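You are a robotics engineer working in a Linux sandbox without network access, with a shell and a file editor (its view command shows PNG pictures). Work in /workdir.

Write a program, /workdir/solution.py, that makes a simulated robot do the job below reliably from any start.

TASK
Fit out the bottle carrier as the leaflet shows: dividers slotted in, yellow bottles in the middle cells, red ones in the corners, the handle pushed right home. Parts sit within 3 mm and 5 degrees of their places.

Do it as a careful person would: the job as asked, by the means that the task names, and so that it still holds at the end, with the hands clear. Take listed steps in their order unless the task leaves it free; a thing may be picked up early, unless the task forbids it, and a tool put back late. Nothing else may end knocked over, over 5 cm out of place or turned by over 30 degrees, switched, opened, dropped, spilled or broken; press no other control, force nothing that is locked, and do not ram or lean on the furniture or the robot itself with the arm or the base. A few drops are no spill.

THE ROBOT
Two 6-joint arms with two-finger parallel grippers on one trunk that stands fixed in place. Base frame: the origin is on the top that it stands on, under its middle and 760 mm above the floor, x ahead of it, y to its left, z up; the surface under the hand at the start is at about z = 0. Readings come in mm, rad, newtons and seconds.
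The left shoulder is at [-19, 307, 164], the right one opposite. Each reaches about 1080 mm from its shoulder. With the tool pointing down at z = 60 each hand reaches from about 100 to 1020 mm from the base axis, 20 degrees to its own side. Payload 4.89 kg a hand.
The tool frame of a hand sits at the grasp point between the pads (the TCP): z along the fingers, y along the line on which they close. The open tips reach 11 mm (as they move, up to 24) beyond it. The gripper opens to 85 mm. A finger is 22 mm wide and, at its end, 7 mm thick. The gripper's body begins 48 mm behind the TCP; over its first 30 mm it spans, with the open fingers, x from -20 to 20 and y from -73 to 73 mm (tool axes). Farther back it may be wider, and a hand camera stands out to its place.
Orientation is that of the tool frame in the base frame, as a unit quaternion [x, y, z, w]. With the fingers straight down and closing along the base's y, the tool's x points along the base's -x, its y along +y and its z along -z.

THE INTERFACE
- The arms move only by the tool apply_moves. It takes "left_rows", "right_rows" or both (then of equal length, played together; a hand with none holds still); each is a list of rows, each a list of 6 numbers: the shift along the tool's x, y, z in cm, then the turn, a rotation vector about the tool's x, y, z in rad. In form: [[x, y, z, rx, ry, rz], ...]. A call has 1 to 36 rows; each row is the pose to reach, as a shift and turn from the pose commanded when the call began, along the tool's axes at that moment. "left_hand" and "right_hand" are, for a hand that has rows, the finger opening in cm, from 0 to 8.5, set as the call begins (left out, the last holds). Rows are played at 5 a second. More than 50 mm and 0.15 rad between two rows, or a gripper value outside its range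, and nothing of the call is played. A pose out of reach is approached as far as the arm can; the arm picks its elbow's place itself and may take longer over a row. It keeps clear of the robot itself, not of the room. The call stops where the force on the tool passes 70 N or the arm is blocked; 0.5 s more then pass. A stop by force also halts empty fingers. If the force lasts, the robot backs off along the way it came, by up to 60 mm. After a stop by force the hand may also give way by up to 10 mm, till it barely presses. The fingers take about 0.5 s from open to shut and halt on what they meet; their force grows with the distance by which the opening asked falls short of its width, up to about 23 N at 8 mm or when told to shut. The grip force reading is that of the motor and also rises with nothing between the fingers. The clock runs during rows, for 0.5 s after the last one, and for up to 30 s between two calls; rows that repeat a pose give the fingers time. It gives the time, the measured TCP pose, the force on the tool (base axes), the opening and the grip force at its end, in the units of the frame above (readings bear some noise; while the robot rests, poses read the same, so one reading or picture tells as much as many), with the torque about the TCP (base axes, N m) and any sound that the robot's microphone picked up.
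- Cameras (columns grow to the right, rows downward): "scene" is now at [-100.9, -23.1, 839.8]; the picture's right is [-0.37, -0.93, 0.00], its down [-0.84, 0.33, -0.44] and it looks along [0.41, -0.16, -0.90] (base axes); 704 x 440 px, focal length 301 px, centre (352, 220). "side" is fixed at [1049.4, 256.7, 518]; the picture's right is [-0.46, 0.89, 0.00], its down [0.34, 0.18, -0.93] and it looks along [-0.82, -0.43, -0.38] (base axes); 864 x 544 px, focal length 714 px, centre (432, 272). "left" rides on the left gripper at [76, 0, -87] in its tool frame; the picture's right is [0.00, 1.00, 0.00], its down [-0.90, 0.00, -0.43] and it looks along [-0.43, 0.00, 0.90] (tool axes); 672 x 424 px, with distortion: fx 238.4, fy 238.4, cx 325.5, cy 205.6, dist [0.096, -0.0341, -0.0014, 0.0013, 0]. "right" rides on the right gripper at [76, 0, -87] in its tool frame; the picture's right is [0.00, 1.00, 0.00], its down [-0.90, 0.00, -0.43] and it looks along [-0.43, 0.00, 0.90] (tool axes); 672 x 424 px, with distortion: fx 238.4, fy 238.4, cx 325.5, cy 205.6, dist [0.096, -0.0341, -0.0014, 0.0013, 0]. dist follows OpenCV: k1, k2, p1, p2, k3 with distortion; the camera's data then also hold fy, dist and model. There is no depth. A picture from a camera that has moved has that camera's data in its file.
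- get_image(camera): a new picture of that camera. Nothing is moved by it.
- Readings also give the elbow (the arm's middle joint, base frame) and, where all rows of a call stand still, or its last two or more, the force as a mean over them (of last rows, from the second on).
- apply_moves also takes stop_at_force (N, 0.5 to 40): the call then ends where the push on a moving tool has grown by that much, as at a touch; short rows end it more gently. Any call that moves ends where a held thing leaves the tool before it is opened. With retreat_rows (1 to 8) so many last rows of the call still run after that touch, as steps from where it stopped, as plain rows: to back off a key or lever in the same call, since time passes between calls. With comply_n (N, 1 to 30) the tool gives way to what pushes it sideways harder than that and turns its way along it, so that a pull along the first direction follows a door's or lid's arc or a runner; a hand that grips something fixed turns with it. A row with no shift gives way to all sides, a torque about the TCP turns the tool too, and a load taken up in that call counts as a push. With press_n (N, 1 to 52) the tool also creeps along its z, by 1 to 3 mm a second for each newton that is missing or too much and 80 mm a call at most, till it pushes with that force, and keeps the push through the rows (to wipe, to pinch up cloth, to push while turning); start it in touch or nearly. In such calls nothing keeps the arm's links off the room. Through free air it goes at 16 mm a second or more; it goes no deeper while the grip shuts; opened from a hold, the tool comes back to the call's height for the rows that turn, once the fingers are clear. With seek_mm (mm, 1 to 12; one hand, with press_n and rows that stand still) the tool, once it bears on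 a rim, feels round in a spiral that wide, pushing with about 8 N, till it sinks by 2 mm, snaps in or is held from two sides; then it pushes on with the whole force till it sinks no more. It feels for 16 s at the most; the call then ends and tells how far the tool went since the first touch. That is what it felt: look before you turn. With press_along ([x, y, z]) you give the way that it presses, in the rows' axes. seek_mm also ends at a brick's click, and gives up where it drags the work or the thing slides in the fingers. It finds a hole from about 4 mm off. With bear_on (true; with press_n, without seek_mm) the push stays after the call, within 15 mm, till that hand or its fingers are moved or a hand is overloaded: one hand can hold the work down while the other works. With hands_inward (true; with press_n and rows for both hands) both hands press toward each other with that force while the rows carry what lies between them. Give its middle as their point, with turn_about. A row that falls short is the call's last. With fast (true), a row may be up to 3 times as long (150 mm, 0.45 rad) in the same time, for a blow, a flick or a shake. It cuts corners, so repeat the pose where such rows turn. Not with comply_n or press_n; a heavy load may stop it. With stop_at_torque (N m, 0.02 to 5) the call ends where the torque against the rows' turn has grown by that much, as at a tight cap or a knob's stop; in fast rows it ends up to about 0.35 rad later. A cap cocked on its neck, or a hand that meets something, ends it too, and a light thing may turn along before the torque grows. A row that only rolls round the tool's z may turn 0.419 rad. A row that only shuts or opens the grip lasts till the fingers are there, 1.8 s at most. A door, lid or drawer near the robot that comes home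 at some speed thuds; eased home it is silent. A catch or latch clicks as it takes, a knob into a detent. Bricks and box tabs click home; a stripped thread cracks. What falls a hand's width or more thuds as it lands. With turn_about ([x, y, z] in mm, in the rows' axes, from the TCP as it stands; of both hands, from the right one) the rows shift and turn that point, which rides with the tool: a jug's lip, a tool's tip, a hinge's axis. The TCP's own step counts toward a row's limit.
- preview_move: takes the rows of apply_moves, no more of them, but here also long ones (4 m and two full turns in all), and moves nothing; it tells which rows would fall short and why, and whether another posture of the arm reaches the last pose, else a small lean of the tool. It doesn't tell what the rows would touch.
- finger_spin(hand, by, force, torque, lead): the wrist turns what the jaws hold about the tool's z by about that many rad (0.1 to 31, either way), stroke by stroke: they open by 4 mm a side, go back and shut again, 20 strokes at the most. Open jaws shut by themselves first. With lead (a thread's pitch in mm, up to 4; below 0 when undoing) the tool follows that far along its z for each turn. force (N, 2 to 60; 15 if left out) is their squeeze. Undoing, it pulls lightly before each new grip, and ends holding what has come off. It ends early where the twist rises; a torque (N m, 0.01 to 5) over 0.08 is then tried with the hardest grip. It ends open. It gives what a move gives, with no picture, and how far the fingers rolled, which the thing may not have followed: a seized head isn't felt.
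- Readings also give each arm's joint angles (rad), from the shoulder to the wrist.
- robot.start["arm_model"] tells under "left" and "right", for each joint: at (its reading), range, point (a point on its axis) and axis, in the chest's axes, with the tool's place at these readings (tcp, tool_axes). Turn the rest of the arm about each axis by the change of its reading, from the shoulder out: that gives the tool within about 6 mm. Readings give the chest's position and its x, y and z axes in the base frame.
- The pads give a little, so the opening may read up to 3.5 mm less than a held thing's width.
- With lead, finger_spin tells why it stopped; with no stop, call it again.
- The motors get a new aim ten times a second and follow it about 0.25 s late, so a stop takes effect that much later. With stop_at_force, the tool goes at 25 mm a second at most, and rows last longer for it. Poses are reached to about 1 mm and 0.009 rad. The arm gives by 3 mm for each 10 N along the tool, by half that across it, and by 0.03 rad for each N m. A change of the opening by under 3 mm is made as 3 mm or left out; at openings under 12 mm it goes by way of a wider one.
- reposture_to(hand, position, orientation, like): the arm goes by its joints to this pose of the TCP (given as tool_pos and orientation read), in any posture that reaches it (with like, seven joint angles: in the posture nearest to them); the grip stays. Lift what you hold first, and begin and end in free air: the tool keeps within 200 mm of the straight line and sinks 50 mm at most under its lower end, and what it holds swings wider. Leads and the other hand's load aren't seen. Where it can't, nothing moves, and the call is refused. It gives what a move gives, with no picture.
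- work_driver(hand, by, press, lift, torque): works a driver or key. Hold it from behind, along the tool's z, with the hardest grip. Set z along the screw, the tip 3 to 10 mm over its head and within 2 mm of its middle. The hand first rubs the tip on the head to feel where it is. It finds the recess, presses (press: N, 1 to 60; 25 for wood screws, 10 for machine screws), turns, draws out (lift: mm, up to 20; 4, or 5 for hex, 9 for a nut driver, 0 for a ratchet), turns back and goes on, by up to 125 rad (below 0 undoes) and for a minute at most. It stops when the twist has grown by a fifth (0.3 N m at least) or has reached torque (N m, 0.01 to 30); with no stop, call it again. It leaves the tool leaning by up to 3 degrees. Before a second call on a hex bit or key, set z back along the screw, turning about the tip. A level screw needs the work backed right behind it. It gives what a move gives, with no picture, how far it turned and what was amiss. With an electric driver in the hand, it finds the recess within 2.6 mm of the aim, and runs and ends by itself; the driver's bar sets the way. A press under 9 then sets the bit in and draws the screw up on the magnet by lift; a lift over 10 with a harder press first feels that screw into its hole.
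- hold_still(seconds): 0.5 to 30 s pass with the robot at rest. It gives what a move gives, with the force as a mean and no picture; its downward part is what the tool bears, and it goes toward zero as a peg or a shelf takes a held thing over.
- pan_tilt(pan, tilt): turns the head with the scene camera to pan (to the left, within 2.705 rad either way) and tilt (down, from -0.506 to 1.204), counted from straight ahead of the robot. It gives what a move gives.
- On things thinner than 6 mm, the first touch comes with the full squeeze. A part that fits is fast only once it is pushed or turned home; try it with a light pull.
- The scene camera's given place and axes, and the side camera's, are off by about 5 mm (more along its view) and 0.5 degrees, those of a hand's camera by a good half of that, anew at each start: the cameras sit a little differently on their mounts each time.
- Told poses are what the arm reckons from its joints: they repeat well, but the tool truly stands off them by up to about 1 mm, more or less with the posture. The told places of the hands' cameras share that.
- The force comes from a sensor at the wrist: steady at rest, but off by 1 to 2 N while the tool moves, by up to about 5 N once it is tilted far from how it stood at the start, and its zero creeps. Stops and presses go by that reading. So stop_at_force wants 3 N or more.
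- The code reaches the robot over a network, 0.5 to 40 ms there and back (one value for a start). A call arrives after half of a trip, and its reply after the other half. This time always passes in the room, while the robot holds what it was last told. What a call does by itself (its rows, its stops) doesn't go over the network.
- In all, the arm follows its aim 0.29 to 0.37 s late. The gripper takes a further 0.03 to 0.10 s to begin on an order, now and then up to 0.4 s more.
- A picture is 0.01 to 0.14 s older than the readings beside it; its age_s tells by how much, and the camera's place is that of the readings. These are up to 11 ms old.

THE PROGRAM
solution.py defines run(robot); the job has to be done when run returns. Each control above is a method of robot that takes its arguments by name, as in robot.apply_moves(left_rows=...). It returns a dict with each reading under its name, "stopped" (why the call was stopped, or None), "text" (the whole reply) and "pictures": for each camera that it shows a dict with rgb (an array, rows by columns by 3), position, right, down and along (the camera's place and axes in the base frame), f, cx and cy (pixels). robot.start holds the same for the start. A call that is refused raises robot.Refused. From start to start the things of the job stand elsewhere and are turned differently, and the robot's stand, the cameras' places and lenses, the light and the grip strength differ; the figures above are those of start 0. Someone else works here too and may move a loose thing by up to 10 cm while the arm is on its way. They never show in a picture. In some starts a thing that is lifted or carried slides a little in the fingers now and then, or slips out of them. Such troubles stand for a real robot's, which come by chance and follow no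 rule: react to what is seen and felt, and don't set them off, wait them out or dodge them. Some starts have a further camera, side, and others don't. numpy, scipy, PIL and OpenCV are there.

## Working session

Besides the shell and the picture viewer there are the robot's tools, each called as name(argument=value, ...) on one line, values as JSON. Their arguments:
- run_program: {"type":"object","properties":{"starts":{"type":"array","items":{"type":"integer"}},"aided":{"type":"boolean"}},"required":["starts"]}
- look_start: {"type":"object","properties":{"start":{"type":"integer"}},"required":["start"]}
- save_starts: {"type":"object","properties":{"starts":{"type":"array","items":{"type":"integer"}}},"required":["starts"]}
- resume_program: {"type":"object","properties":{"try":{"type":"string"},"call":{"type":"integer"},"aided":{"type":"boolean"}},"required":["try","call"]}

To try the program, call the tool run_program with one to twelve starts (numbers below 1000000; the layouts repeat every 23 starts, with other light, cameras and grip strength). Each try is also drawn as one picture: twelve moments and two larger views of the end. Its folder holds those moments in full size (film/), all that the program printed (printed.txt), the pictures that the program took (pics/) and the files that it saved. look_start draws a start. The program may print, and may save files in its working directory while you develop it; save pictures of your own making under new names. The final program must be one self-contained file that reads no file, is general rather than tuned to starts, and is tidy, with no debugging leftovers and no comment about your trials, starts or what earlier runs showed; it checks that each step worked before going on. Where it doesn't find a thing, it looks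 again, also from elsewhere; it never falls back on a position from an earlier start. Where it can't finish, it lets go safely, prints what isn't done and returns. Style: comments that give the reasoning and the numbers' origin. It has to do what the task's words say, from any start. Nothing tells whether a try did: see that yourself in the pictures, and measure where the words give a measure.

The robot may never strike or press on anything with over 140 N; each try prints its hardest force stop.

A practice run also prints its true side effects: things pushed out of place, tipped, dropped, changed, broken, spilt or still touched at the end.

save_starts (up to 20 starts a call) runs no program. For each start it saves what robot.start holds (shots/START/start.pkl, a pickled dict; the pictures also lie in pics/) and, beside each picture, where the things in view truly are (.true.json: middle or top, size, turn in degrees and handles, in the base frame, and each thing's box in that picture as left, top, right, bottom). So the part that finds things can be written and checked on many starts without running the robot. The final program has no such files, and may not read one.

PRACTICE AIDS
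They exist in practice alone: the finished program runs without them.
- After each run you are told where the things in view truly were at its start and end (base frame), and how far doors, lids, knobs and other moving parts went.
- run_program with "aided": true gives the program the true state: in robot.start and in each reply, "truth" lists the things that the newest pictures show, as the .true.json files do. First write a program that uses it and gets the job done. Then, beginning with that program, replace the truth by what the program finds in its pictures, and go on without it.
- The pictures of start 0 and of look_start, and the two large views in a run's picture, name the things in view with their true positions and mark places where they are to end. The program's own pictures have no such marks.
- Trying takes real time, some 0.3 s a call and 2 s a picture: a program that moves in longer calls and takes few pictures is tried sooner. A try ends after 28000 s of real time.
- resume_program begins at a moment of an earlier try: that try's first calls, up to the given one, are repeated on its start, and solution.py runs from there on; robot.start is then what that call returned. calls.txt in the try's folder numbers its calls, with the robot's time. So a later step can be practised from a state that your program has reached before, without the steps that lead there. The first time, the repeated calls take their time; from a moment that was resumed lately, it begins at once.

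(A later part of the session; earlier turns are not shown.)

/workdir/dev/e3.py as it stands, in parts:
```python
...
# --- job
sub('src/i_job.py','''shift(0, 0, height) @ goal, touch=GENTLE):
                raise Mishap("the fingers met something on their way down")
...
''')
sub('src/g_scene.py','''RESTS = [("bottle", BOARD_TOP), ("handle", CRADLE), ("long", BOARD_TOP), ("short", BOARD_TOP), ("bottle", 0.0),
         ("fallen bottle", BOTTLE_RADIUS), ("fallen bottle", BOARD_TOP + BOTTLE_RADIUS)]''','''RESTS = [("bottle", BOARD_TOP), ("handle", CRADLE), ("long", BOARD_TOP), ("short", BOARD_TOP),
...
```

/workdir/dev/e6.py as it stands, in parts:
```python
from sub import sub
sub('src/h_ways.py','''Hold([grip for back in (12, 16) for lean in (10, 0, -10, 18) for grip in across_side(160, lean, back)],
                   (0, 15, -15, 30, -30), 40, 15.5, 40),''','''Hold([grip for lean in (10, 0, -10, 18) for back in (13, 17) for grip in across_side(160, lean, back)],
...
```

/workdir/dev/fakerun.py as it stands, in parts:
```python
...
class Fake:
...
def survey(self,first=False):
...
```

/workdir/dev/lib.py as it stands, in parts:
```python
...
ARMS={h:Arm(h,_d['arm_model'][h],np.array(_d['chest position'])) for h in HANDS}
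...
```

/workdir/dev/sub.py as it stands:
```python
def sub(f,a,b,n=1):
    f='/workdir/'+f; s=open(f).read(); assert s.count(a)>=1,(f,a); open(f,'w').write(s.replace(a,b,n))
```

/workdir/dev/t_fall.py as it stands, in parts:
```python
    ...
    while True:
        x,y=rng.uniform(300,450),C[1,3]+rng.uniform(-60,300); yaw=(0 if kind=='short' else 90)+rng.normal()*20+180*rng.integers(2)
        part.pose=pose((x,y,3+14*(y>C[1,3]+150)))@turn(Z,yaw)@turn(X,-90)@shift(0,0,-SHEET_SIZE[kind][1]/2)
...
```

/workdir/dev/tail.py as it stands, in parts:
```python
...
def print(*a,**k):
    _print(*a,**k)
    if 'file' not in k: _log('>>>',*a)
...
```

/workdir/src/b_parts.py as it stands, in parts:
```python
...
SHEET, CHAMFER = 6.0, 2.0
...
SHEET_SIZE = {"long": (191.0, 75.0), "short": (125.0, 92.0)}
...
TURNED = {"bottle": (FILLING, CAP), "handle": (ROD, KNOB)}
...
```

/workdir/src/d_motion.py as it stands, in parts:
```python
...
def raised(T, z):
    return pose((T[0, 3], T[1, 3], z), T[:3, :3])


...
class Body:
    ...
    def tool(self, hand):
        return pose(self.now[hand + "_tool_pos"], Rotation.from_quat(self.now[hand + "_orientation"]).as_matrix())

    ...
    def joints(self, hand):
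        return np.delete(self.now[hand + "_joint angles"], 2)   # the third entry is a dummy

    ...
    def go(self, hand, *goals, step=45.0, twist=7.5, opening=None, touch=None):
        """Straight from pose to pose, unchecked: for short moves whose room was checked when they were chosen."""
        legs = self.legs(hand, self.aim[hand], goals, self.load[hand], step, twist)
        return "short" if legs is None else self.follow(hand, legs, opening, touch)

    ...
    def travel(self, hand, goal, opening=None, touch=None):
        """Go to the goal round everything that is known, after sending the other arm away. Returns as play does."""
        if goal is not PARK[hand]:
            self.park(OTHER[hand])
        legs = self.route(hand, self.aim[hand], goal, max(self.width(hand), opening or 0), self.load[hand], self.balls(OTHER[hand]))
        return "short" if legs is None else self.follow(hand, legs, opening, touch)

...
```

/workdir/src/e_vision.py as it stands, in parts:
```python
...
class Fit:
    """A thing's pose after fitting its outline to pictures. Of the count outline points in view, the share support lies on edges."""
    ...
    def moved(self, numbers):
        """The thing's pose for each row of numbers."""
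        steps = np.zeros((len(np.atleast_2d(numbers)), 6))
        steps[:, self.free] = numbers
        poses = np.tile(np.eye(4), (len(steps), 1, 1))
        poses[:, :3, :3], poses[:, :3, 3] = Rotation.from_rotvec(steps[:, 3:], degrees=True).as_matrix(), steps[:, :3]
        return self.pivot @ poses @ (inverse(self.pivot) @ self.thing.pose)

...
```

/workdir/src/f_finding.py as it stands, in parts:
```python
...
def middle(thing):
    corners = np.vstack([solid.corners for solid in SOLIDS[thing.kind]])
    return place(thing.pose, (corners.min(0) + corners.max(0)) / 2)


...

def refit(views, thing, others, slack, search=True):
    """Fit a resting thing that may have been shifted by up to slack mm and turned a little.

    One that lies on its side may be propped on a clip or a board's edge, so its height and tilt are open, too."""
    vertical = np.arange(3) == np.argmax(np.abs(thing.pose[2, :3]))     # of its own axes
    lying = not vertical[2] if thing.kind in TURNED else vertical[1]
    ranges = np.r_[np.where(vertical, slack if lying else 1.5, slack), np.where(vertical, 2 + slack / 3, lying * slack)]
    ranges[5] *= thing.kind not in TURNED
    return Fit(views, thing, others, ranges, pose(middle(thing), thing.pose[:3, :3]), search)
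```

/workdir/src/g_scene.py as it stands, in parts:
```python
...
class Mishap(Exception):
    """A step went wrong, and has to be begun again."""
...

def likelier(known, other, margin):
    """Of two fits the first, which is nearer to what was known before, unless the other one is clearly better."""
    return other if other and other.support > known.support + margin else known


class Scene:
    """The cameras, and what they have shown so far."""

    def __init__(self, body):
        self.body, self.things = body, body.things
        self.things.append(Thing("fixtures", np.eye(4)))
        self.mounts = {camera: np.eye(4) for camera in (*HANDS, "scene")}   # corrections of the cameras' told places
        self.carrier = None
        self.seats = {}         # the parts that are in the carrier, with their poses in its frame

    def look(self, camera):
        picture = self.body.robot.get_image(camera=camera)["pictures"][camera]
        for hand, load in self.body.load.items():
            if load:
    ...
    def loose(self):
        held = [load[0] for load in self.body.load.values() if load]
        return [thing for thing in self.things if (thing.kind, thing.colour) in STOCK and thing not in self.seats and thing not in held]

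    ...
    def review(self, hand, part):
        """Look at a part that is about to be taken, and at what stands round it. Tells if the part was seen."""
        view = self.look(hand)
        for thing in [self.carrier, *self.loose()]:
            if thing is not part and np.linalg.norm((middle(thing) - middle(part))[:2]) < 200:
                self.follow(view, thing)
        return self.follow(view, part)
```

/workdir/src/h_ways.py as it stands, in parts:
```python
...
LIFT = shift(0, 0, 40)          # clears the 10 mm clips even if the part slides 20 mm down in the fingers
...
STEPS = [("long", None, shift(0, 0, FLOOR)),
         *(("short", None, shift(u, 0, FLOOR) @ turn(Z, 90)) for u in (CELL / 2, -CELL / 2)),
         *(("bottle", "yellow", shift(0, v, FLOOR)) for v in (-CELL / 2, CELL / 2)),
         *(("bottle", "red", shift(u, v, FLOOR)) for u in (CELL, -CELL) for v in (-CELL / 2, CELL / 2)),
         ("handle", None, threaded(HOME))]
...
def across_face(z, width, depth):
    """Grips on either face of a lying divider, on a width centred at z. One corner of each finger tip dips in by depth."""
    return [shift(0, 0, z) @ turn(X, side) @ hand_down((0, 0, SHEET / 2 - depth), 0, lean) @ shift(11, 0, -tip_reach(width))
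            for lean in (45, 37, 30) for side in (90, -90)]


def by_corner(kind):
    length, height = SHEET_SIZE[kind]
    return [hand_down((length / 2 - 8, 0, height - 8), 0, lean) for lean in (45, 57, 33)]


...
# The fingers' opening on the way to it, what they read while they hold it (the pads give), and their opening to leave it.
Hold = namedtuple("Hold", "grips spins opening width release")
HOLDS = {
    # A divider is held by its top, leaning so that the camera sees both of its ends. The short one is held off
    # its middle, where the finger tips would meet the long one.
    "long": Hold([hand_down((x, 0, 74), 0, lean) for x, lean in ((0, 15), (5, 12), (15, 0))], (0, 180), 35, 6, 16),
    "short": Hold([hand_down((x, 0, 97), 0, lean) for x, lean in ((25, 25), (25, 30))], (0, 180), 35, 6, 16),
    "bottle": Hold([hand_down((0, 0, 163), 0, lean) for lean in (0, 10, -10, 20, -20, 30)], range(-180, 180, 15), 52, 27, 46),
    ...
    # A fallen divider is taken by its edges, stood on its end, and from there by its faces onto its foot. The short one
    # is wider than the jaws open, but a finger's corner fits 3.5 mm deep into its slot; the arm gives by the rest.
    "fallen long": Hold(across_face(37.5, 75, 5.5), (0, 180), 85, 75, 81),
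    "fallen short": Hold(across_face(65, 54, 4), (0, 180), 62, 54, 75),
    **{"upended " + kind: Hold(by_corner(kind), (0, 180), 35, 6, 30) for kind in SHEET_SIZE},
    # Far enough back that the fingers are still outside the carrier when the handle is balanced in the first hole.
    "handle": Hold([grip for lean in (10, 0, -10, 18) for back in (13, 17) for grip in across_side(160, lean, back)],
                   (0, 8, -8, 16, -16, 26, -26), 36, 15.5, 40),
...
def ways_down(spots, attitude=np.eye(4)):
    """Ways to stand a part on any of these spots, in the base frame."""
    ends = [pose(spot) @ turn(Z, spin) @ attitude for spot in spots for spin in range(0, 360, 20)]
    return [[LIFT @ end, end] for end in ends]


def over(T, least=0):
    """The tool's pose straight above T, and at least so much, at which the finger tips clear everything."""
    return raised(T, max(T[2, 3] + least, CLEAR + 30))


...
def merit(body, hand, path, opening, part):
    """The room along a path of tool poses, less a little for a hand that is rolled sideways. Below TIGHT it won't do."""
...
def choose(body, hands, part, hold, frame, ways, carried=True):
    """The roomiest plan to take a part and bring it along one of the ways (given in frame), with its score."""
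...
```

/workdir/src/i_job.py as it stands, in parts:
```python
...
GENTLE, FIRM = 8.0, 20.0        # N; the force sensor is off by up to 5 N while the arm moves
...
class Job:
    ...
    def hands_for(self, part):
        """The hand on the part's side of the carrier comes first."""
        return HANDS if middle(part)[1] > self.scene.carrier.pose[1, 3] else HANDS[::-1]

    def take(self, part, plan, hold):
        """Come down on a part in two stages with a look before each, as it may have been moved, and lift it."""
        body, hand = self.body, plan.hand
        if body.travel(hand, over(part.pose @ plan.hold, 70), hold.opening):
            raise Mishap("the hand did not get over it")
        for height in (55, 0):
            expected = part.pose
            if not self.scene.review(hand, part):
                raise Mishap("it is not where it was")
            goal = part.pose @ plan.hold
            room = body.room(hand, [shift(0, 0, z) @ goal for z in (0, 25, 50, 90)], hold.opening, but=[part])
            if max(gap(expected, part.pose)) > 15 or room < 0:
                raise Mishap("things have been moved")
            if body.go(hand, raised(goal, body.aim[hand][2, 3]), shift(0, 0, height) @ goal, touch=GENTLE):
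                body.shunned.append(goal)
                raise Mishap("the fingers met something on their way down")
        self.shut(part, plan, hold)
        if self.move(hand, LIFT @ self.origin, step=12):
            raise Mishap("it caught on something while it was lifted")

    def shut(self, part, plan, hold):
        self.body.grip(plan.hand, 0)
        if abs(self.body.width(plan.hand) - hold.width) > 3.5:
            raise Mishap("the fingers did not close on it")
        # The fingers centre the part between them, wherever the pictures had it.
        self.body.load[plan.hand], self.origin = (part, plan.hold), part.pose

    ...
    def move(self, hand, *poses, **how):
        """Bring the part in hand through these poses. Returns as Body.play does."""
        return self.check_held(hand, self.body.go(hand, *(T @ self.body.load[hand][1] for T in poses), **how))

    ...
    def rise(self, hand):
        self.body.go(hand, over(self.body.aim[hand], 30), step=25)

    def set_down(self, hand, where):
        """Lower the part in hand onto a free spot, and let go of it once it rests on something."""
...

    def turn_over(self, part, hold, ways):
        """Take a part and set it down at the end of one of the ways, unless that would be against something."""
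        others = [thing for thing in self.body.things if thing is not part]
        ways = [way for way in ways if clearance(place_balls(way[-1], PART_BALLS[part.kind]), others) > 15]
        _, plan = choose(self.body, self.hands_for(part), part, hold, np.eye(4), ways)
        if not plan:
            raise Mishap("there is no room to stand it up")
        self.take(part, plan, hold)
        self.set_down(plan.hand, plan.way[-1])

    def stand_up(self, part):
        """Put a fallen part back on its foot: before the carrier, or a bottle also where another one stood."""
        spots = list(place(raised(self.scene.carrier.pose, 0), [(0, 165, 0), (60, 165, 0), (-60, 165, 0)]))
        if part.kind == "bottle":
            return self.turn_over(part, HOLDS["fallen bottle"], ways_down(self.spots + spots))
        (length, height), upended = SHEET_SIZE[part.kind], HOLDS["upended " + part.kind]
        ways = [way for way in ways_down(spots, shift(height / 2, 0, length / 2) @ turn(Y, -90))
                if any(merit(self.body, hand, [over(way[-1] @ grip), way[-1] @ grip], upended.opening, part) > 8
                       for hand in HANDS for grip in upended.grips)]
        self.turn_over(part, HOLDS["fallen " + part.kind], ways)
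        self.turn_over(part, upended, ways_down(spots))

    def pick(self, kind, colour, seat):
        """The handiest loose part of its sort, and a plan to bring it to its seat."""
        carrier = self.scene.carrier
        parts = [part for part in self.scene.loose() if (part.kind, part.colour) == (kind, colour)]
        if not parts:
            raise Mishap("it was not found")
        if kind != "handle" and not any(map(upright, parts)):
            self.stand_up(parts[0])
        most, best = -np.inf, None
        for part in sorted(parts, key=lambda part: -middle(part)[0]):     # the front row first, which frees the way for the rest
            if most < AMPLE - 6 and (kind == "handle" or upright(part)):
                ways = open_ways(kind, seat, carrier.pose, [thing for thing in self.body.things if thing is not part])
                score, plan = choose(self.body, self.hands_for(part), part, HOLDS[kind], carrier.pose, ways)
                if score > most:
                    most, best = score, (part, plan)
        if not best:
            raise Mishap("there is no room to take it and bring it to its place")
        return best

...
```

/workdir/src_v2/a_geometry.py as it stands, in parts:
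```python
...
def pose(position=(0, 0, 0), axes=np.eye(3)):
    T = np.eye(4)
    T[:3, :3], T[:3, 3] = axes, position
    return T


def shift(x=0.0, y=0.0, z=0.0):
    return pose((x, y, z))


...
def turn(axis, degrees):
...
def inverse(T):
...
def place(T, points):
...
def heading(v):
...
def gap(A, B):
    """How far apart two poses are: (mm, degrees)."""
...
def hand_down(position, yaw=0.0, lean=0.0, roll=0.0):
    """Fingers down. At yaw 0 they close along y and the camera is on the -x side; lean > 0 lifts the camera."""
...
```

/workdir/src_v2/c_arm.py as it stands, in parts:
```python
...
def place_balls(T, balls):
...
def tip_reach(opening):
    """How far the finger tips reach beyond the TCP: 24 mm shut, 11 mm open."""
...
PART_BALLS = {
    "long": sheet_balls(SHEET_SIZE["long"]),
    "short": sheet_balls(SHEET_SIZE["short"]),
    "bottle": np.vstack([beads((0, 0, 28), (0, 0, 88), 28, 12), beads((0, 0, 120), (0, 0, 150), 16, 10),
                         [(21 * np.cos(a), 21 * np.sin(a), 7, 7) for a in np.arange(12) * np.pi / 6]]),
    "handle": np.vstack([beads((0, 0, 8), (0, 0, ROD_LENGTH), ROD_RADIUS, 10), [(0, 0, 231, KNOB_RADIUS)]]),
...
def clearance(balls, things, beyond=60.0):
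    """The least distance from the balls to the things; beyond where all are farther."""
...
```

```bash
cd /workdir/dev; cat > q.py <<'E'
from sub import sub
s=open('/workdir/src/f_finding.py').read()
a=s.index('def refit(')
s=s[:a]+'''def likelier(known, other, margin):
    """Of two fits the first, which is nearer to what was known before, unless the other one is clearly better."""
    return other if other and other.support > known.support + margin else known


def refit(views, thing, others, slack, search=True):
    """Fit a resting thing that may have been shifted by up to slack mm and turned a little."""
    vertical = np.arange(3) == np.argmax(np.abs(thing.pose[2, :3]))     # which of its own axes
    turnable = np.array([1, 1, thing.kind not in TURNED])

    def fit(height, tilt):
        ranges = np.r_[np.where(vertical, height, slack), np.where(vertical, 2 + slack / 3, tilt) * turnable]
        return Fit(views, thing, others, ranges, pose(middle(thing), thing.pose[:3, :3]), search)

    # One that lies on its side may be propped on a clip or on a board's edge.
    lying = not vertical[2] if thing.kind in TURNED else vertical[1]
    return likelier(fit(1.5, 0), lying and search and fit(10, 12), 0.1)
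'''
open('/workdir/src/f_finding.py','w').write(s)
sub('src/g_scene.py','''def likelier(known, other, margin):
    """Of two fits the first, which is nearer to what was known before, unless the other one is clearly better."""
    return other if other and other.support > known.support + margin else known


''','')
sub('src/h_ways.py','''Hold = namedtuple("Hold", "grips spins opening width release")''','''# feel: how far beyond the grip the fingers creep on until they touch, where its depth is too fine for a camera.
Hold = namedtuple("Hold", "grips spins opening width release feel", defaults=[0])''')
sub('src/h_ways.py','''but a finger's corner fits 3.5 mm deep into its slot; the arm gives by the rest.
    "fallen long": Hold(across_face(37.5, 75, 5.5), (0, 180), 85, 75, 81),
    "fallen short": Hold(across_face(65, 54, 4), (0, 180), 62, 54, 75),
''','''but a finger's corner fits 3.5 mm deep into its slot.
    "fallen long": Hold(across_face(37.5, 75, 4.5), (0, 180), 85, 75, 81, feel=4),
    "fallen short": Hold(across_face(65, 54, 3.5), (0, 180), 60, 54, 75, feel=4),
''')
s=open('/workdir/src/i_job.py').read()
a=s.index('    def take(self'); b=s.index('    def shut(self')
s=s[:a]+'''    def reach(self, part, plan, hold):
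        """Come down on a part in two stages with a look before each, as it may have been moved."""
        body, hand = self.body, plan.hand
        if body.travel(hand, over(part.pose @ plan.hold, 70), hold.opening):
            raise Mishap("the hand did not get over it")
        for height in (55, hold.feel):
            expected = part.pose
            if not self.scene.review(hand, part):
                body.shunned.append(expected @ plan.hold)   # if it is there after all, another grip gives another view
                raise Mishap("it is not where it was")
            goal = part.pose @ plan.hold
            room = body.room(hand, [shift(0, 0, z) @ goal for z in (0, 25, 50, 90)], hold.opening, but=[part], ground=-5)
            if max(gap(expected, part.pose)) > 15 or room < 0:
                raise Mishap("things have been moved")
            if body.go(hand, raised(goal, body.aim[hand][2, 3]), shift(0, 0, height) @ goal, touch=GENTLE) and not hold.feel:
                body.shunned.append(goal)
                raise Mishap("the fingers met something on their way down")
        if hold.feel:
            body.go(hand, shift(0, 0, -hold.feel) @ goal, step=3, touch=5)
            part.pose = body.tool(hand) @ inverse(plan.hold)

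    def take(self, part, plan, hold):
        self.reach(part, plan, hold)
        self.shut(part, plan, hold)
        if self.move(plan.hand, LIFT @ self.origin, step=12):
            raise Mishap("it caught on something while it was lifted")

'''+s[b:]
a=s.index('    def turn_over(self'); b=s.index('    def pick(self')
s=s[:a]+'''    def turn_over(self, part, hold, ways):
        """Take a part and set it down at the end of one of the ways. Tells whether there was room to do so."""
        others = [thing for thing in self.body.things if thing is not part]
        ways = [way for way in ways if clearance(place_balls(way[-1], PART_BALLS[part.kind]), others) > 15]
        _, plan = choose(self.body, self.hands_for(part), part, hold, np.eye(4), ways)
        if plan:
            self.take(part, plan, hold)
            self.set_down(plan.hand, plan.way[-1])
        return bool(plan)

    def drag(self, part, spot):
        """Slide a lying divider to a spot, and turn it there to lie alongside the carrier. The pads hold better than the table."""
        hold, centre = HOLDS["pressed " + part.kind], middle(part) * (1, 1, 0)
        yaw = (heading(self.scene.carrier.pose[:3, 0]) - heading(part.pose[:3, 0]) + 90) % 180 - 90
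        moves = [pose(spot) @ turn(Z, angle) @ pose(-centre) for angle in (0, yaw)]
        ways = [[part.pose @ turn(Z, spin), *(move @ part.pose @ turn(Z, spin) for move in moves)] for spin in hold.spins]
        _, plan = choose(self.body, self.hands_for(part), part, hold, np.eye(4), ways, carried=False)
        if plan:
            self.reach(part, plan, hold)
            pressed = shift(0, 0, -1.5) @ self.body.tool(plan.hand)     # about 5 N, by the arm's give
            self.body.go(plan.hand, pressed, *(move @ pressed for move in moves), step=8, twist=3)
            part.pose = moves[-1] @ part.pose
            self.rise(plan.hand)
        return bool(plan)

    def stand_up(self, part):
        """Put a fallen part back on its foot: before the carrier, or a bottle also where another one stood."""
        spots = list(place(raised(self.scene.carrier.pose, 0), [(0, 165, 0), (60, 165, 0), (-60, 165, 0)]))
        if part.kind == "bottle":
            return self.turn_over(part, HOLDS["fallen bottle"], ways_down(self.spots + spots))
        (length, height), upended = SHEET_SIZE[part.kind], HOLDS["upended " + part.kind]
        ways = [way for way in ways_down(spots, shift(height / 2, 0, length / 2) @ turn(Y, -90))
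                if any(merit(self.body, hand, [over(way[-1] @ grip), way[-1] @ grip], upended.opening, part) > 8
                       for hand in HANDS for grip in upended.grips)]
        upend = partial(self.turn_over, part, HOLDS["fallen " + part.kind], ways)
        return (upend() or (self.drag(part, spots[0]) and upend())) and self.turn_over(part, upended, ways_down(spots))

'''+s[b:]
open('/workdir/src/i_job.py','w').write(s)
sub('src/i_job.py','''        if kind != "handle" and not any(map(upright, parts)):
            self.stand_up(parts[0])''','''        if kind != "handle" and not any(map(upright, parts)) and not self.stand_up(parts[0]):
            raise Mishap("there is no room to stand it up")''')
sub('src/h_ways.py','''    **{"upended " + kind: Hold(by_corner(kind), (0, 180), 35, 6, 30) for kind in SHEET_SIZE},
''','''    **{"upended " + kind: Hold(by_corner(kind), (0, 180), 35, 6, 30) for kind in SHEET_SIZE},
    **{"pressed " + kind: Hold(on_face(kind, 45), (0, 180), 45, None, 45, feel=4) for kind in SHEET_SIZE},
''')
sub('src/h_ways.py','''def by_corner(kind):''','''def on_face(kind, opening):
    """Tool poses with both finger tips on the middle of a lying divider's face."""
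    face = shift(0, 0, SHEET_SIZE[kind][1] / 2) @ turn(X, 90)
    return [face @ hand_down((0, 0, SHEET / 2 + tip_reach(opening)), yaw) for yaw in range(0, 360, 45)]


def by_corner(kind):''')
E
python q.py; sed -i 's/x,y=rng.uniform(300,450),C\[1,3\]+rng.uniform(-60,300)/x,y=rng.uniform(330,440),C[1,3]+rng.uniform(-70,110)/' t_fall.py; python t_fall.py 3 10 > /tmp/a.txt & python t_fall.py 4 10; wait; cat /tmp/a.txt
```

```text
12 short 437 -55 147 s-inf sR6/0 s-inf there is no room to stand it up cpu 1 t 34
8 long 349 87 95 l-inf lL5/0 lL1/45 lR12/45 lL8/15 ok cpu 4 t 156
8 short 377 72 150 sL4/45 sL8/33 sR6/25 ok cpu 3 t 129
3 long 432 -38 72 l-inf lR6/0 lL1/37 lL12/45 lL7/15 ok cpu 3 t 158
8 long 403 -46 300 lR5/45 lL11/45 lL8/15 ok cpu 3 t 127
8 short 435 -7 -42 sR4/37 sL10/33 sL5/25 ok cpu 3 t 132
0 short 433 35 184 sL2/30 sR11/33 sR5/25 ok cpu 2 t 124
3 short 404 16 176 sL-1/30 sL8/33 sR5/25 ok cpu 2 t 126
12 short 436 89 177 sR1/30 sL10/45 sL5/25 ok cpu 3 t 153
12 short 431 27 161 sL4/45 sL8/33 sR6/25 ok cpu 3 t 130
3 short 418 35 -9 sL5/45 sL11/45 sL5/25 ok cpu 3 t 117
8 short 373 23 174 sL4/45 sL8/33 sR6/25 ok cpu 3 t 130
12 long 435 -19 265 lR5/45 lL10/45 lL8/15 ok cpu 3 t 130
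12 short 428 35 39 sL4/37 sL10/45 sL5/25 ok cpu 3 t 136
0 short 408 -3 161 s-inf sR6/0 s-inf there is no room to stand it up cpu 1 t 34
12 long 412 60 71 lL6/45 lL12/45 lR8/15 ok cpu 3 t 125
3 long 405 78 248 lL6/45 lR10/33 lR7/15 ok cpu 3 t 128
3 long 341 83 274 l-inf lL3/0 lL1/37 lL10/45 lR8/15 ok cpu 3 t 156
8 short 407 -17 12 sR3/30 sL11/45 sL5/25 ok cpu 2 t 130
8 short 374 40 194 sL3/37 sL8/33 sR6/25 ok cpu 2 t 130
```

```bash
cd /workdir/dev; cat > q.py <<'E'
from fakerun import *
for n,dy in ((0,0),(0,50),(8,0)):
  f=Fake(n); job=Job(f); job.scene.survey(first=True); b=job.body; C=job.scene.carrier.pose
  t=[t for t in b.things if t.kind=='long'][0]; t.pose=C@STEPS[0][2]; job.scene.seats[t]=STEPS[0][2]
  part=[t for t in job.scene.loose() if t.kind=='short'][0]
  for yaw in range(0,180,15):
    part.pose=pose((390,C[1,3]+dy,3))@turn(Z,yaw)@turn(X,-90)@shift(0,0,-46)
    h=HOLDS['fallen short']; out=[]
    for hand in HANDS:
      for g in h.grips[:4]:
        for spin in h.spins:
            T=part.pose@turn(Z,spin)@g
            if T[2,2]>0: continue
            m=merit(b,hand,[over(T),T],62,part)
            out.append(f'{m:.0f}' if m>-9 else '-' if b.arms[hand].joints(T,1) is not None and b.arms[hand].joints(over(T),1) is not None else 'J')
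      out.append('|')
    print(n,dy,yaw,*out)
E
python q.py; python -c "
from lib import *
print(ARMS['left'].range,ARMS['right'].range)"
```

```text
0 0 0 6 - 6 - | - - 6 - |
0 0 15 6 - 6 - | - - 6 - |
0 0 30 - - 6 - | - J 6 J |
0 0 45 6 - 6 - | 6 - 6 - |
0 0 60 6 - 6 - | 6 - 6 - |
0 0 75 6 - 6 - | 6 - 6 - |
0 0 90 - - 4 - | - - 4 - |
0 0 105 - 6 - 6 | - - - 6 |
0 0 120 - 6 - 6 | - 6 - 6 |
0 0 135 J - J 6 | - - - 6 |
0 0 150 - - - 3 | - - - 3 |
0 0 165 - - - - | - - - - |
0 50 0 6 - 6 - | - - 6 - |
0 50 15 - - 6 - | - - 6 - |
0 50 30 - - 6 - | - J 6 J |
0 50 45 6 - 6 - | 6 - 6 - |
0 50 60 6 - 6 - | 6 - 6 - |
0 50 75 6 - 6 - | 6 - 6 - |
0 50 90 3 - 3 4 | 3 - 3 - |
0 50 105 - 6 - 6 | - - - - |
0 50 120 - 6 - 6 | - 6 - 6 |
0 50 135 J - J 6 | - - - 6 |
0 50 150 - - - 3 | - - - 3 |
0 50 165 - - - - | - - - - |
8 0 0 4 - 6 - | - - - - |
8 0 15 - - 6 - | - - 4 - |
8 0 30 6 - 6 - | 6 J 6 J |
8 0 45 6 - 6 - | 6 J 6 J |
8 0 60 6 - 6 - | 6 - 6 - |
8 0 75 6 - 6 - | 6 - 6 - |
8 0 90 - - 4 4 | - - 4 - |
8 0 105 - 6 - 6 | - - - - |
8 0 120 - 6 - 6 | - 6 - 6 |
8 0 135 J - J 6 | - - - 6 |
8 0 150 - - - 6 | - - - 6 |
8 0 165 - 6 - 6 | - - - 6 |
[[-2.97  2.97]
 [-1.66  1.95]
 [ 0.03  2.86]
 [-1.15  4.76]
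 [-2.97  2.97]
 [-3.05  3.05]] [[-2.97  2.97]
 [-1.66  1.95]
 [ 0.03  2.86]
 [-1.15  4.76]
 [-2.97  2.97]
 [-3.05  3.05]]
```

```bash
cd /workdir && ls && ls dev src runs && wc -l src/*.py && cat src/i_job.py
```

```text
dev
pics
runs
shots
solution.py
src
src_v1
src_v2
start0
dev:
base0.py
brief.sh
build.py
dbg.py
e1.py
e2.py
e3.py
e4.py
e5.py
e6.py
exp1.py
exp2.py
exp3.py
fake.py
fakerun.py
geo.py
lib.py
m.png
m2.png
q.py
reach.py
resume.py
show.py
state.py
sub.py
survey.py
t_bot.py
t_cal.py
t_cal2.py
t_cal3.py
t_cal4.py
t_dims.py
t_disc.py
t_fall.py
t_find.py
t_h.py
t_hand.py
t_head.py
t_lie.py
t_lie2.py
t_mask.py
t_out.py
t_ring.py
t_rod.py
t_strip.py
t_sup.py
t_thr.py
t_tol.py
t_tol2.py
t_tol3.py
tail.py
truth.py
v.py
v2.py
v3.py
x_drop.py
x_flat.py
x_go.py
x_reach.py
x_short.py

runs:
002_start1
004_start9
005_start9
006_start12
007_start12
008_start12
009_start12
010_start12
011_start12
012_start12
013_start0
013_start2
013_start7
013_start8
014_start0
014_start2
014_start7
014_start8
015_start0
015_start15
015_start6
015_start8
016_start0
017_start0
018_start0
018_start21
018_start29
018_start3
018_start38
019_start21
019_start24
019_start3
019_start30
019_start31
019_start43
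020_start43
021_start43
022_start21
022_start30
022_start4
022_start5
022_start6
022_start8
023_start6
024_start6
025_start6
026_start6

src:
a_geometry.py
b_parts.py
c_arm.py
d_motion.py
e_vision.py
f_finding.py
g_scene.py
h_ways.py
i_job.py
  121 src/a_geometry.py
   78 src/b_parts.py
  159 src/c_arm.py
  230 src/d_motion.py
  307 src/e_vision.py
  157 src/f_finding.py
  180 src/g_scene.py
  163 src/h_ways.py
  390 src/i_job.py
 1785 total
# ------------------------------------------------------------------ the job

ATTEMPTS = 5
GENTLE, FIRM = 8.0, 20.0        # N; the force sensor is off by up to 5 N while the arm moves
# How far a part may lie otherwise in the fingers, along and about the tool's axes: if it has not slid, if it has,
# and if it has slid far. The flat pads fix three of the six.
SLIDES = [(2, 0.8, 3, 0.5, 3, 0.4), (6, 0.8, 10, 0.5, 8, 0.4), (15, 0.8, 20, 0.5, 20, 0.4)]
# The width of a part's opening beyond its own, which is the stride of a search for it, and how far off (mm, degrees)
# the part may be measured though it is where it should be. Along their axes turned parts are measured badly.
STRIDE = {"long": 1.0, "short": 1.0, "bottle": 2.0, "handle": 3.0}
LEEWAY = {"long": (2.5, 2), "short": (2.5, 2), "bottle": (8, 4), "handle": (6, 4)}
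# The tries at one leg of a way: strides aside along the part's x and y, and the force at which it stops. A divider
# whose corner lands on a wall turns in the fingers from about 6 N on.
TRIES = [(0, 0, 6), (1, 0, 6), (-1, 0, 6), (0, 1, 7), (0, -1, 7), (2, 0, 7), (-2, 0, 7), (0, 0, 12)]


def name(kind, colour):
    return f"{kind} divider" if kind in SHEET_SIZE else f"{colour} {kind}" if colour else kind


class Job:
    def __init__(self, robot):
        self.body = Body(robot)
        self.scene = Scene(self.body)
        self.origin = None      # where the part in hand was taken from
        self.spots = []         # where bottles have stood: known to be flat

    # ---------------------------------------------------------- taking a part

    def hands_for(self, part):
        """The hand on the part's side of the carrier comes first."""
        return HANDS if middle(part)[1] > self.scene.carrier.pose[1, 3] else HANDS[::-1]

    def reach(self, part, plan, hold):
        """Come down on a part in two stages with a look before each, as it may have been moved."""
        body, hand = self.body, plan.hand
        if body.travel(hand, over(part.pose @ plan.hold, 70), hold.opening):
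            raise Mishap("the hand did not get over it")
        for height in (55, hold.feel):
            expected = part.pose
            if not self.scene.review(hand, part):
                body.shunned.append(expected @ plan.hold)   # if it is there after all, another grip gives another view
                raise Mishap("it is not where it was")
            goal = part.pose @ plan.hold
            room = body.room(hand, [shift(0, 0, z) @ goal for z in (0, 25, 50, 90)], hold.opening, but=[part], ground=-5)
            if max(gap(expected, part.pose)) > 15 or room < 0:
                raise Mishap("things have been moved")
            if body.go(hand, raised(goal, body.aim[hand][2, 3]), shift(0, 0, height) @ goal, touch=GENTLE) and not hold.feel:
                body.shunned.append(goal)
                raise Mishap("the fingers met something on their way down")
        if hold.feel:
            body.go(hand, shift(0, 0, -hold.feel) @ goal, step=3, touch=5)
            part.pose = body.tool(hand) @ inverse(plan.hold)

    def take(self, part, plan, hold):
        self.reach(part, plan, hold)
        self.shut(part, plan, hold)
        if self.move(plan.hand, LIFT @ self.origin, step=12):
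            raise Mishap("it caught on something while it was lifted")

    def shut(self, part, plan, hold):
        self.body.grip(plan.hand, 0)
        if abs(self.body.width(plan.hand) - hold.width) > 3.5:
            raise Mishap("the fingers did not close on it")
        # The fingers centre the part between them, wherever the pictures had it.
        self.body.load[plan.hand], self.origin = (part, plan.hold), part.pose

    # ---------------------------------------------------------- carrying it

    def check_held(self, hand, trouble):
        if trouble == "lost" or self.body.width(hand) < 2.5:
            self.body.load[hand][0].pose, self.body.load[hand] = self.origin, None
            raise Mishap("it slipped from the fingers")
        return trouble

    def move(self, hand, *poses, **how):
        """Bring the part in hand through these poses. Returns as Body.play does."""
        return self.check_held(hand, self.body.go(hand, *(T @ self.body.load[hand][1] for T in poses), **how))

    def carry(self, hand, where):
        """A bottle that is dropped stays upright up to 360 mm/s, a divider only up to 50, and the handle rolls on.
        So these two go at the 25 mm/s of a guarded move."""
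        part, grip = self.body.load[hand]
        if self.check_held(hand, self.body.travel(hand, where @ grip, touch=None if part.kind == "bottle" else FIRM)):
            raise Mishap("it could not be carried over")

    def held_pose(self, hand):
        return self.body.tool(hand) @ inverse(self.body.load[hand][1])

    def measure_load(self, hand, view):
        """Find how the part lies in the fingers now; it turns about the middle of the pads."""
        part, tool = self.body.load[hand][0], self.body.tool(hand)
        fit = partial(Fit, [view], part, self.scene.things, pivot=tool @ shift(0, 0, 8))
        best = likelier(fit(SLIDES[0], search=False), fit(SLIDES[1]), 0.05)
        if not plain(best):
            best = likelier(best, fit(SLIDES[2]), 0.08)
        if seen(best):
            part.pose = best.pose
            self.body.load[hand] = (part, inverse(best.pose) @ tool)

    def sight(self, hand):
        """Measure the part in hand and the carrier in one picture, so that the camera's own error cancels."""
        view = self.scene.look(hand)
        self.measure_load(hand, view)
        return self.scene.follow(view, self.scene.carrier)

    def arrive(self, hand, way):
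        """Bring the part to where its way begins, following the carrier if it has been moved."""
        carrier = self.scene.carrier
        for _ in range(3):
            expected = carrier.pose
            self.carry(hand, expected @ way[0])
            if not self.sight(hand):
                self.move(hand, shift(0, 0, 100) @ expected @ way[0])
                self.sight(hand)
            elif max(gap(expected, carrier.pose)) < 6:
                return
            part, grip = self.body.load[hand]
            if self.body.room(hand, [carrier.pose @ T @ grip for T in way], self.body.width(hand), but=[part]) < 0:
                break
        raise Mishap("the carrier is not where it was")

    def leg(self, hand, start, goal, home):
        """One leg of a way, checked by sight. If the part is stopped short, it is drawn back and tried a little aside.

        A leg that brings the part home is firmer, and creeps on past its goal until it meets the stop.
        Returns the step aside with which it got through."""
        part, carrier = self.body.load[hand][0], self.scene.carrier
        stations = straight(start, goal, 41)
        past = pose((LEEWAY[part.kind][0] + 2) * unit((goal - start)[:3, 3])) @ goal
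        for attempt, (x, y, force) in enumerate(TRIES):
            frame, aside = carrier.pose, shift(STRIDE[part.kind] * x, STRIDE[part.kind] * y)
            if attempt:
                self.move(hand, frame @ start @ aside, touch=FIRM, twist=4)
            stopped = self.move(hand, frame @ start @ aside, frame @ goal @ aside, touch=force * (1 + home), twist=4)
            if home:
                stopped = stopped or self.move(hand, frame @ past @ aside, step=2, touch=GENTLE)
                # A stop at the right depth tells more than a picture, in which little of a sunken part shows.
                if stopped and close(self.held_pose(hand), frame @ goal @ aside, LEEWAY[part.kind]):
                    return aside
            self.sight(hand)
            if max(gap(frame, carrier.pose)) > 15:
                raise Mishap("the carrier has been moved")
            if close(part.pose, carrier.pose @ goal @ aside, LEEWAY[part.kind]):
                return aside
            reached = min(stations, key=lambda T: sum(gap(carrier.pose @ T, part.pose)))
            start = next(T for T in stations if sum(gap(T, reached)) < 14)
        raise Mishap("it did not go into its opening")

    def advance(self, hand, way, home):
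        """Along a way in the carrier's frame; if that fails, out again along it."""
        for k in range(1, len(way)):
            frame = self.scene.carrier.pose
            try:
                aside = self.leg(hand, way[k - 1], way[k], home and k == len(way) - 1)
                way = [T @ aside for T in way]
            except Mishap:
                if self.body.load[hand]:
                    self.move(hand, *(frame @ T for T in way[k - 1::-1]), touch=FIRM, twist=4)
                raise

    # ---------------------------------------------------------- letting go of it

    def release(self, hand, opening):
        part = self.body.load[hand][0]
        part.pose, self.body.load[hand] = self.held_pose(hand), None
        self.body.grip(hand, opening)

    def rise(self, hand):
        self.body.go(hand, over(self.body.aim[hand], 30), step=25)

    def set_down(self, hand, where):
        """Lower the part in hand onto a free spot, and let go of it once it rests on something."""
        self.carry(hand, LIFT @ where)
        for height in (25, -8):
            self.measure_load(hand, self.scene.look(hand))
            if self.move(hand, raised(where, self.held_pose(hand)[2, 3]), shift(0, 0, height) @ where, touch=GENTLE):
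                break
        self.release(hand, min(self.body.width(hand) + 25, 85))
        # Back along the fingers first: a leaning hand would brush the part if it went straight up.
        self.body.go(hand, self.body.aim[hand] @ shift(0, 0, -60), step=20)
        self.rise(hand)

    def let_go(self):
        """Put back whatever is in a hand, or else down where the hand is, and lift both hands clear."""
        for hand in HANDS:
            for back in (True, False):
                try:
                    if self.body.load[hand]:
                        here = self.held_pose(hand)
                        self.move(hand, aloft(self.body.load[hand][0].kind, here), step=20)
                        self.set_down(hand, self.origin if back else raised(here, self.origin[2, 3]))
                except Mishap as mishap:
                    print(f"While putting a part back: {mishap}.")
            if self.body.tool(hand)[2, 3] < CLEAR + 25 and not self.body.load[hand]:
                self.body.grip(hand, min(self.body.width(hand) + 15, 85))
                self.rise(hand)

    # ---------------------------------------------------------- the steps

    def turn_over(self, part, hold, ways):
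        """Take a part and set it down at the end of one of the ways. Tells whether there was room to do so."""
        others = [thing for thing in self.body.things if thing is not part]
        ways = [way for way in ways if clearance(place_balls(way[-1], PART_BALLS[part.kind]), others) > 15]
        _, plan = choose(self.body, self.hands_for(part), part, hold, np.eye(4), ways)
        if plan:
            self.take(part, plan, hold)
            self.set_down(plan.hand, plan.way[-1])
        return bool(plan)

    def drag(self, part, spot):
        """Slide a lying divider to a spot, and turn it there to lie alongside the carrier. The pads hold better than the table."""
        hold, centre = HOLDS["pressed " + part.kind], middle(part) * (1, 1, 0)
        yaw = (heading(self.scene.carrier.pose[:3, 0]) - heading(part.pose[:3, 0]) + 90) % 180 - 90
        moves = [pose(spot) @ turn(Z, angle) @ pose(-centre) for angle in (0, yaw)]
        ways = [[part.pose @ turn(Z, spin), *(move @ part.pose @ turn(Z, spin) for move in moves)] for spin in hold.spins]
        _, plan = choose(self.body, self.hands_for(part), part, hold, np.eye(4), ways, carried=False)
        if plan:
            self.reach(part, plan, hold)
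            pressed = shift(0, 0, -1.5) @ self.body.tool(plan.hand)     # about 5 N, by the arm's give
            self.body.go(plan.hand, pressed, *(move @ pressed for move in moves), step=8, twist=3)
            part.pose = moves[-1] @ part.pose
            self.rise(plan.hand)
        return bool(plan)

    def stand_up(self, part):
        """Put a fallen part back on its foot: before the carrier, or a bottle also where another one stood."""
        spots = list(place(raised(self.scene.carrier.pose, 0), [(0, 165, 0), (60, 165, 0), (-60, 165, 0)]))
        if part.kind == "bottle":
            return self.turn_over(part, HOLDS["fallen bottle"], ways_down(self.spots + spots))
        (length, height), upended = SHEET_SIZE[part.kind], HOLDS["upended " + part.kind]
        ways = [way for way in ways_down(spots, shift(height / 2, 0, length / 2) @ turn(Y, -90))
                if any(merit(self.body, hand, [over(way[-1] @ grip), way[-1] @ grip], upended.opening, part) > 8
                       for hand in HANDS for grip in upended.grips)]
        upend = partial(self.turn_over, part, HOLDS["fallen " + part.kind], ways)
        return (upend() or (self.drag(part, spots[0]) and upend())) and self.turn_over(part, upended, ways_down(spots))

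    def pick(self, kind, colour, seat):
        """The handiest loose part of its sort, and a plan to bring it to its seat."""
        carrier = self.scene.carrier
        parts = [part for part in self.scene.loose() if (part.kind, part.colour) == (kind, colour)]
        if not parts:
            raise Mishap("it was not found")
        if kind != "handle" and not any(map(upright, parts)) and not self.stand_up(parts[0]):
            raise Mishap("there is no room to stand it up")
        most, best = -np.inf, None
        for part in sorted(parts, key=lambda part: -middle(part)[0]):     # the front row first, which frees the way for the rest
            if most < AMPLE - 6 and (kind == "handle" or upright(part)):
                ways = open_ways(kind, seat, carrier.pose, [thing for thing in self.body.things if thing is not part])
                score, plan = choose(self.body, self.hands_for(part), part, HOLDS[kind], carrier.pose, ways)
                if score > most:
                    most, best = score, (part, plan)
        if not best:
            raise Mishap("there is no room to take it and bring it to its place")
        return best

    def put_in(self, kind, colour, seat):
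        """Bring a part into its seat, or the handle half way. Returns the hand that did it."""
        part, plan = self.pick(kind, colour, seat)
        self.take(part, plan, HOLDS[kind])
        if kind == "bottle":
            self.spots.append(self.origin[:3, 3])
        self.arrive(plan.hand, plan.way)
        self.advance(plan.hand, plan.way, home=kind != "handle")
        self.release(plan.hand, HOLDS[kind].release)
        self.rise(plan.hand)
        self.body.things.remove(part)
        return plan.hand

    def press(self, hand, spot, force):
        """Press on a spot with shut fingers. Tells how far above it they came to rest, or None if there is no room."""
        body = self.body
        pads = [spot @ hand_down((0, 0, tip_reach(0)), yaw) for yaw in range(0, 360, 30)]
        pads = [T for T in pads if body.room(hand, [shift(0, 0, z) @ T for z in (10, 60, 140)], 0) > 5]
        pad = min(pads, key=lambda T: abs(body.arms[hand].joints(T)[5] - body.joints(hand)[5]), default=None)
        if pad is None or body.travel(hand, over(pad), 0):
            return None
        body.go(hand, shift(0, 0, -6) @ pad, touch=force)
        height = body.tool(hand)[2, 3] - pad[2, 3]
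        self.rise(hand)
        return height

    def press_down(self, hand, kind, seat):
        """Feel for a divider's top in its middle. One that is wedged too high is pressed at both ends, which frees it."""
        length, height = SHEET_SIZE[kind]
        for share, force in ((0, 12), (0.35, 25), (-0.35, 25), (0, 30)):
            # The carrier stands on the table, whose height the arm knows better than any camera.
            high = self.press(hand, raised(self.scene.carrier.pose, 0) @ seat @ shift(share * length, 0, height), force)
            if share == 0 and high is not None and high < 2:
                return high > -3
        raise Mishap("it is stuck above its place")

    def overlooks(self):
        """Tool poses high over the carrier, across it and along it."""
        where = self.scene.carrier.pose
        return [hand_down(place(where, (15, 0, 300)), heading(where[:3, 0]) + yaw, 10) for yaw in (90, 0)]

    def push_home(self, hand):
        """Take the half-threaded handle again inside the carrier, and push it through the second hole up to its knob.

        Tells whether it was found in the first hole."""
        body, scene, hold = self.body, self.scene, HOLDS["threaded handle"]
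        views = scene.look_from(hand, self.overlooks())
        if not views or not scene.follow(views[0], scene.carrier):
            raise Mishap("the carrier is not where it was")
        # It may have tipped in the hole, whose play allows 10 degrees, and after a mishap it may be anywhere along it.
        hole = scene.carrier.pose @ shift((END_INNER + END_OUTER) / 2, 0, HOLE_HEIGHT)
        fits = [Fit(views, Thing("handle", scene.carrier.pose @ threaded(u)), scene.things, (20, 1, 1, 0, 11, 11), hole)
                for u in (BALANCED + 40, BALANCED, BALANCED - 40, HOME + 10)]
        # Its wood shows little against the carrier's, but the knob's green leaves no doubt.
        fit = max((fit for fit in fits if shows_colour(views[0], fit.thing, fit.pose)), key=lambda fit: fit.support, default=None)
        if not fit:
            return False
        part, tip = Thing("handle", fit.pose), place(inverse(scene.carrier.pose), fit.pose[:3, 3])[0]
        _, plan = choose(body, [hand], part, hold, scene.carrier.pose, ways_in("threaded handle", None), carried=False)
        if not plan:
            raise Mishap("there is no room to take it again")
        goal = part.pose @ plan.hold
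        if body.travel(hand, shift(0, 0, 70) @ goal, hold.opening) or body.go(hand, goal, touch=GENTLE):
            body.shunned.append(goal)
            raise Mishap("the fingers met something on their way down")
        self.shut(part, plan, hold)
        level = shift(max(tip, HOME + 2) - plan.way[0][0, 3]) @ plan.way[0]
        try:
            self.advance(hand, [level, *(T for T in plan.way if T[0, 3] < level[0, 3])], home=True)
        finally:
            if body.load[hand]:
                self.release(hand, hold.release)
                self.rise(hand)
        return True

    def shows(self, hand, part):
        """Whether a part is seen in its seat: from where the hand is, or else from over the carrier."""
        scene, seat = self.scene, inverse(self.scene.carrier.pose) @ part.pose
        for T in (None, *self.overlooks()):
            if T is None or not self.body.travel(hand, T):
                view = scene.look(hand)
                scene.follow(view, scene.carrier)
                part.pose = scene.carrier.pose @ seat
                fit = Fit([view], part, scene.things, (5, 5, 5, 0, 0, 0), pose(middle(part)))
                # A bottle has 2 mm of play each way in its cell, and the measurement about 1 mm.
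                near = np.linalg.norm((fit.pose - part.pose)[:2, 3]) < (4.5 if part.kind == "bottle" else 2.5)
                if near and seen(fit) and shows_colour(view, part, fit.pose):
                    return True
        return False

    def settle(self, hand, kind, colour, seat):
        """Finish a part that is in or on its seat, and check it. Tells whether it is in its place now."""
        part = Thing(kind, self.scene.carrier.pose @ seat, colour)
        if kind in SHEET_SIZE:
            there = self.press_down(hand, kind, seat)
        else:
            there = (kind == "bottle" or self.push_home(hand)) and self.shows(hand, part)
        if there:
            self.scene.things.append(part)
            self.scene.seats[part] = seat
        return there

    def step(self, steps):
        """Do the first of these steps. Returns the index of the one that got done."""
        kind, colour, seat = steps[0]
        for attempt in range(ATTEMPTS):
            try:
                # A part that is gone after a mishap may have dropped into its seat, or into another one for its sort.
                for index, step in enumerate(steps):
                    if attempt and step[:2] == (kind, colour) and self.scene.missing(kind, colour) and self.settle("left", *step):
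                        return index
                if self.settle(self.put_in(kind, colour, seat), kind, colour, seat):
                    return 0
                raise Mishap("it is not in its place")
            except (Mishap, self.body.robot.Refused) as mishap:
                print(f"The {name(kind, colour)}: {mishap}. Looking again.")
            self.let_go()
            self.scene.survey()
        raise Stuck(f"the {name(kind, colour)} could not be put in")


def run(robot):
    job = Job(robot)
    left = list(STEPS)
    try:
        job.scene.survey(first=True)
        while left:
            left.pop(job.step(left))
        for hand in HANDS:
            job.body.park(hand)
    except (Stuck, robot.Refused) as trouble:
        print(f"Stopped: {trouble}.")
        job.let_go()
    print("Not done: " + ", ".join(name(*step[:2]) for step in left) + "." if left else "The carrier is fitted out.")
```

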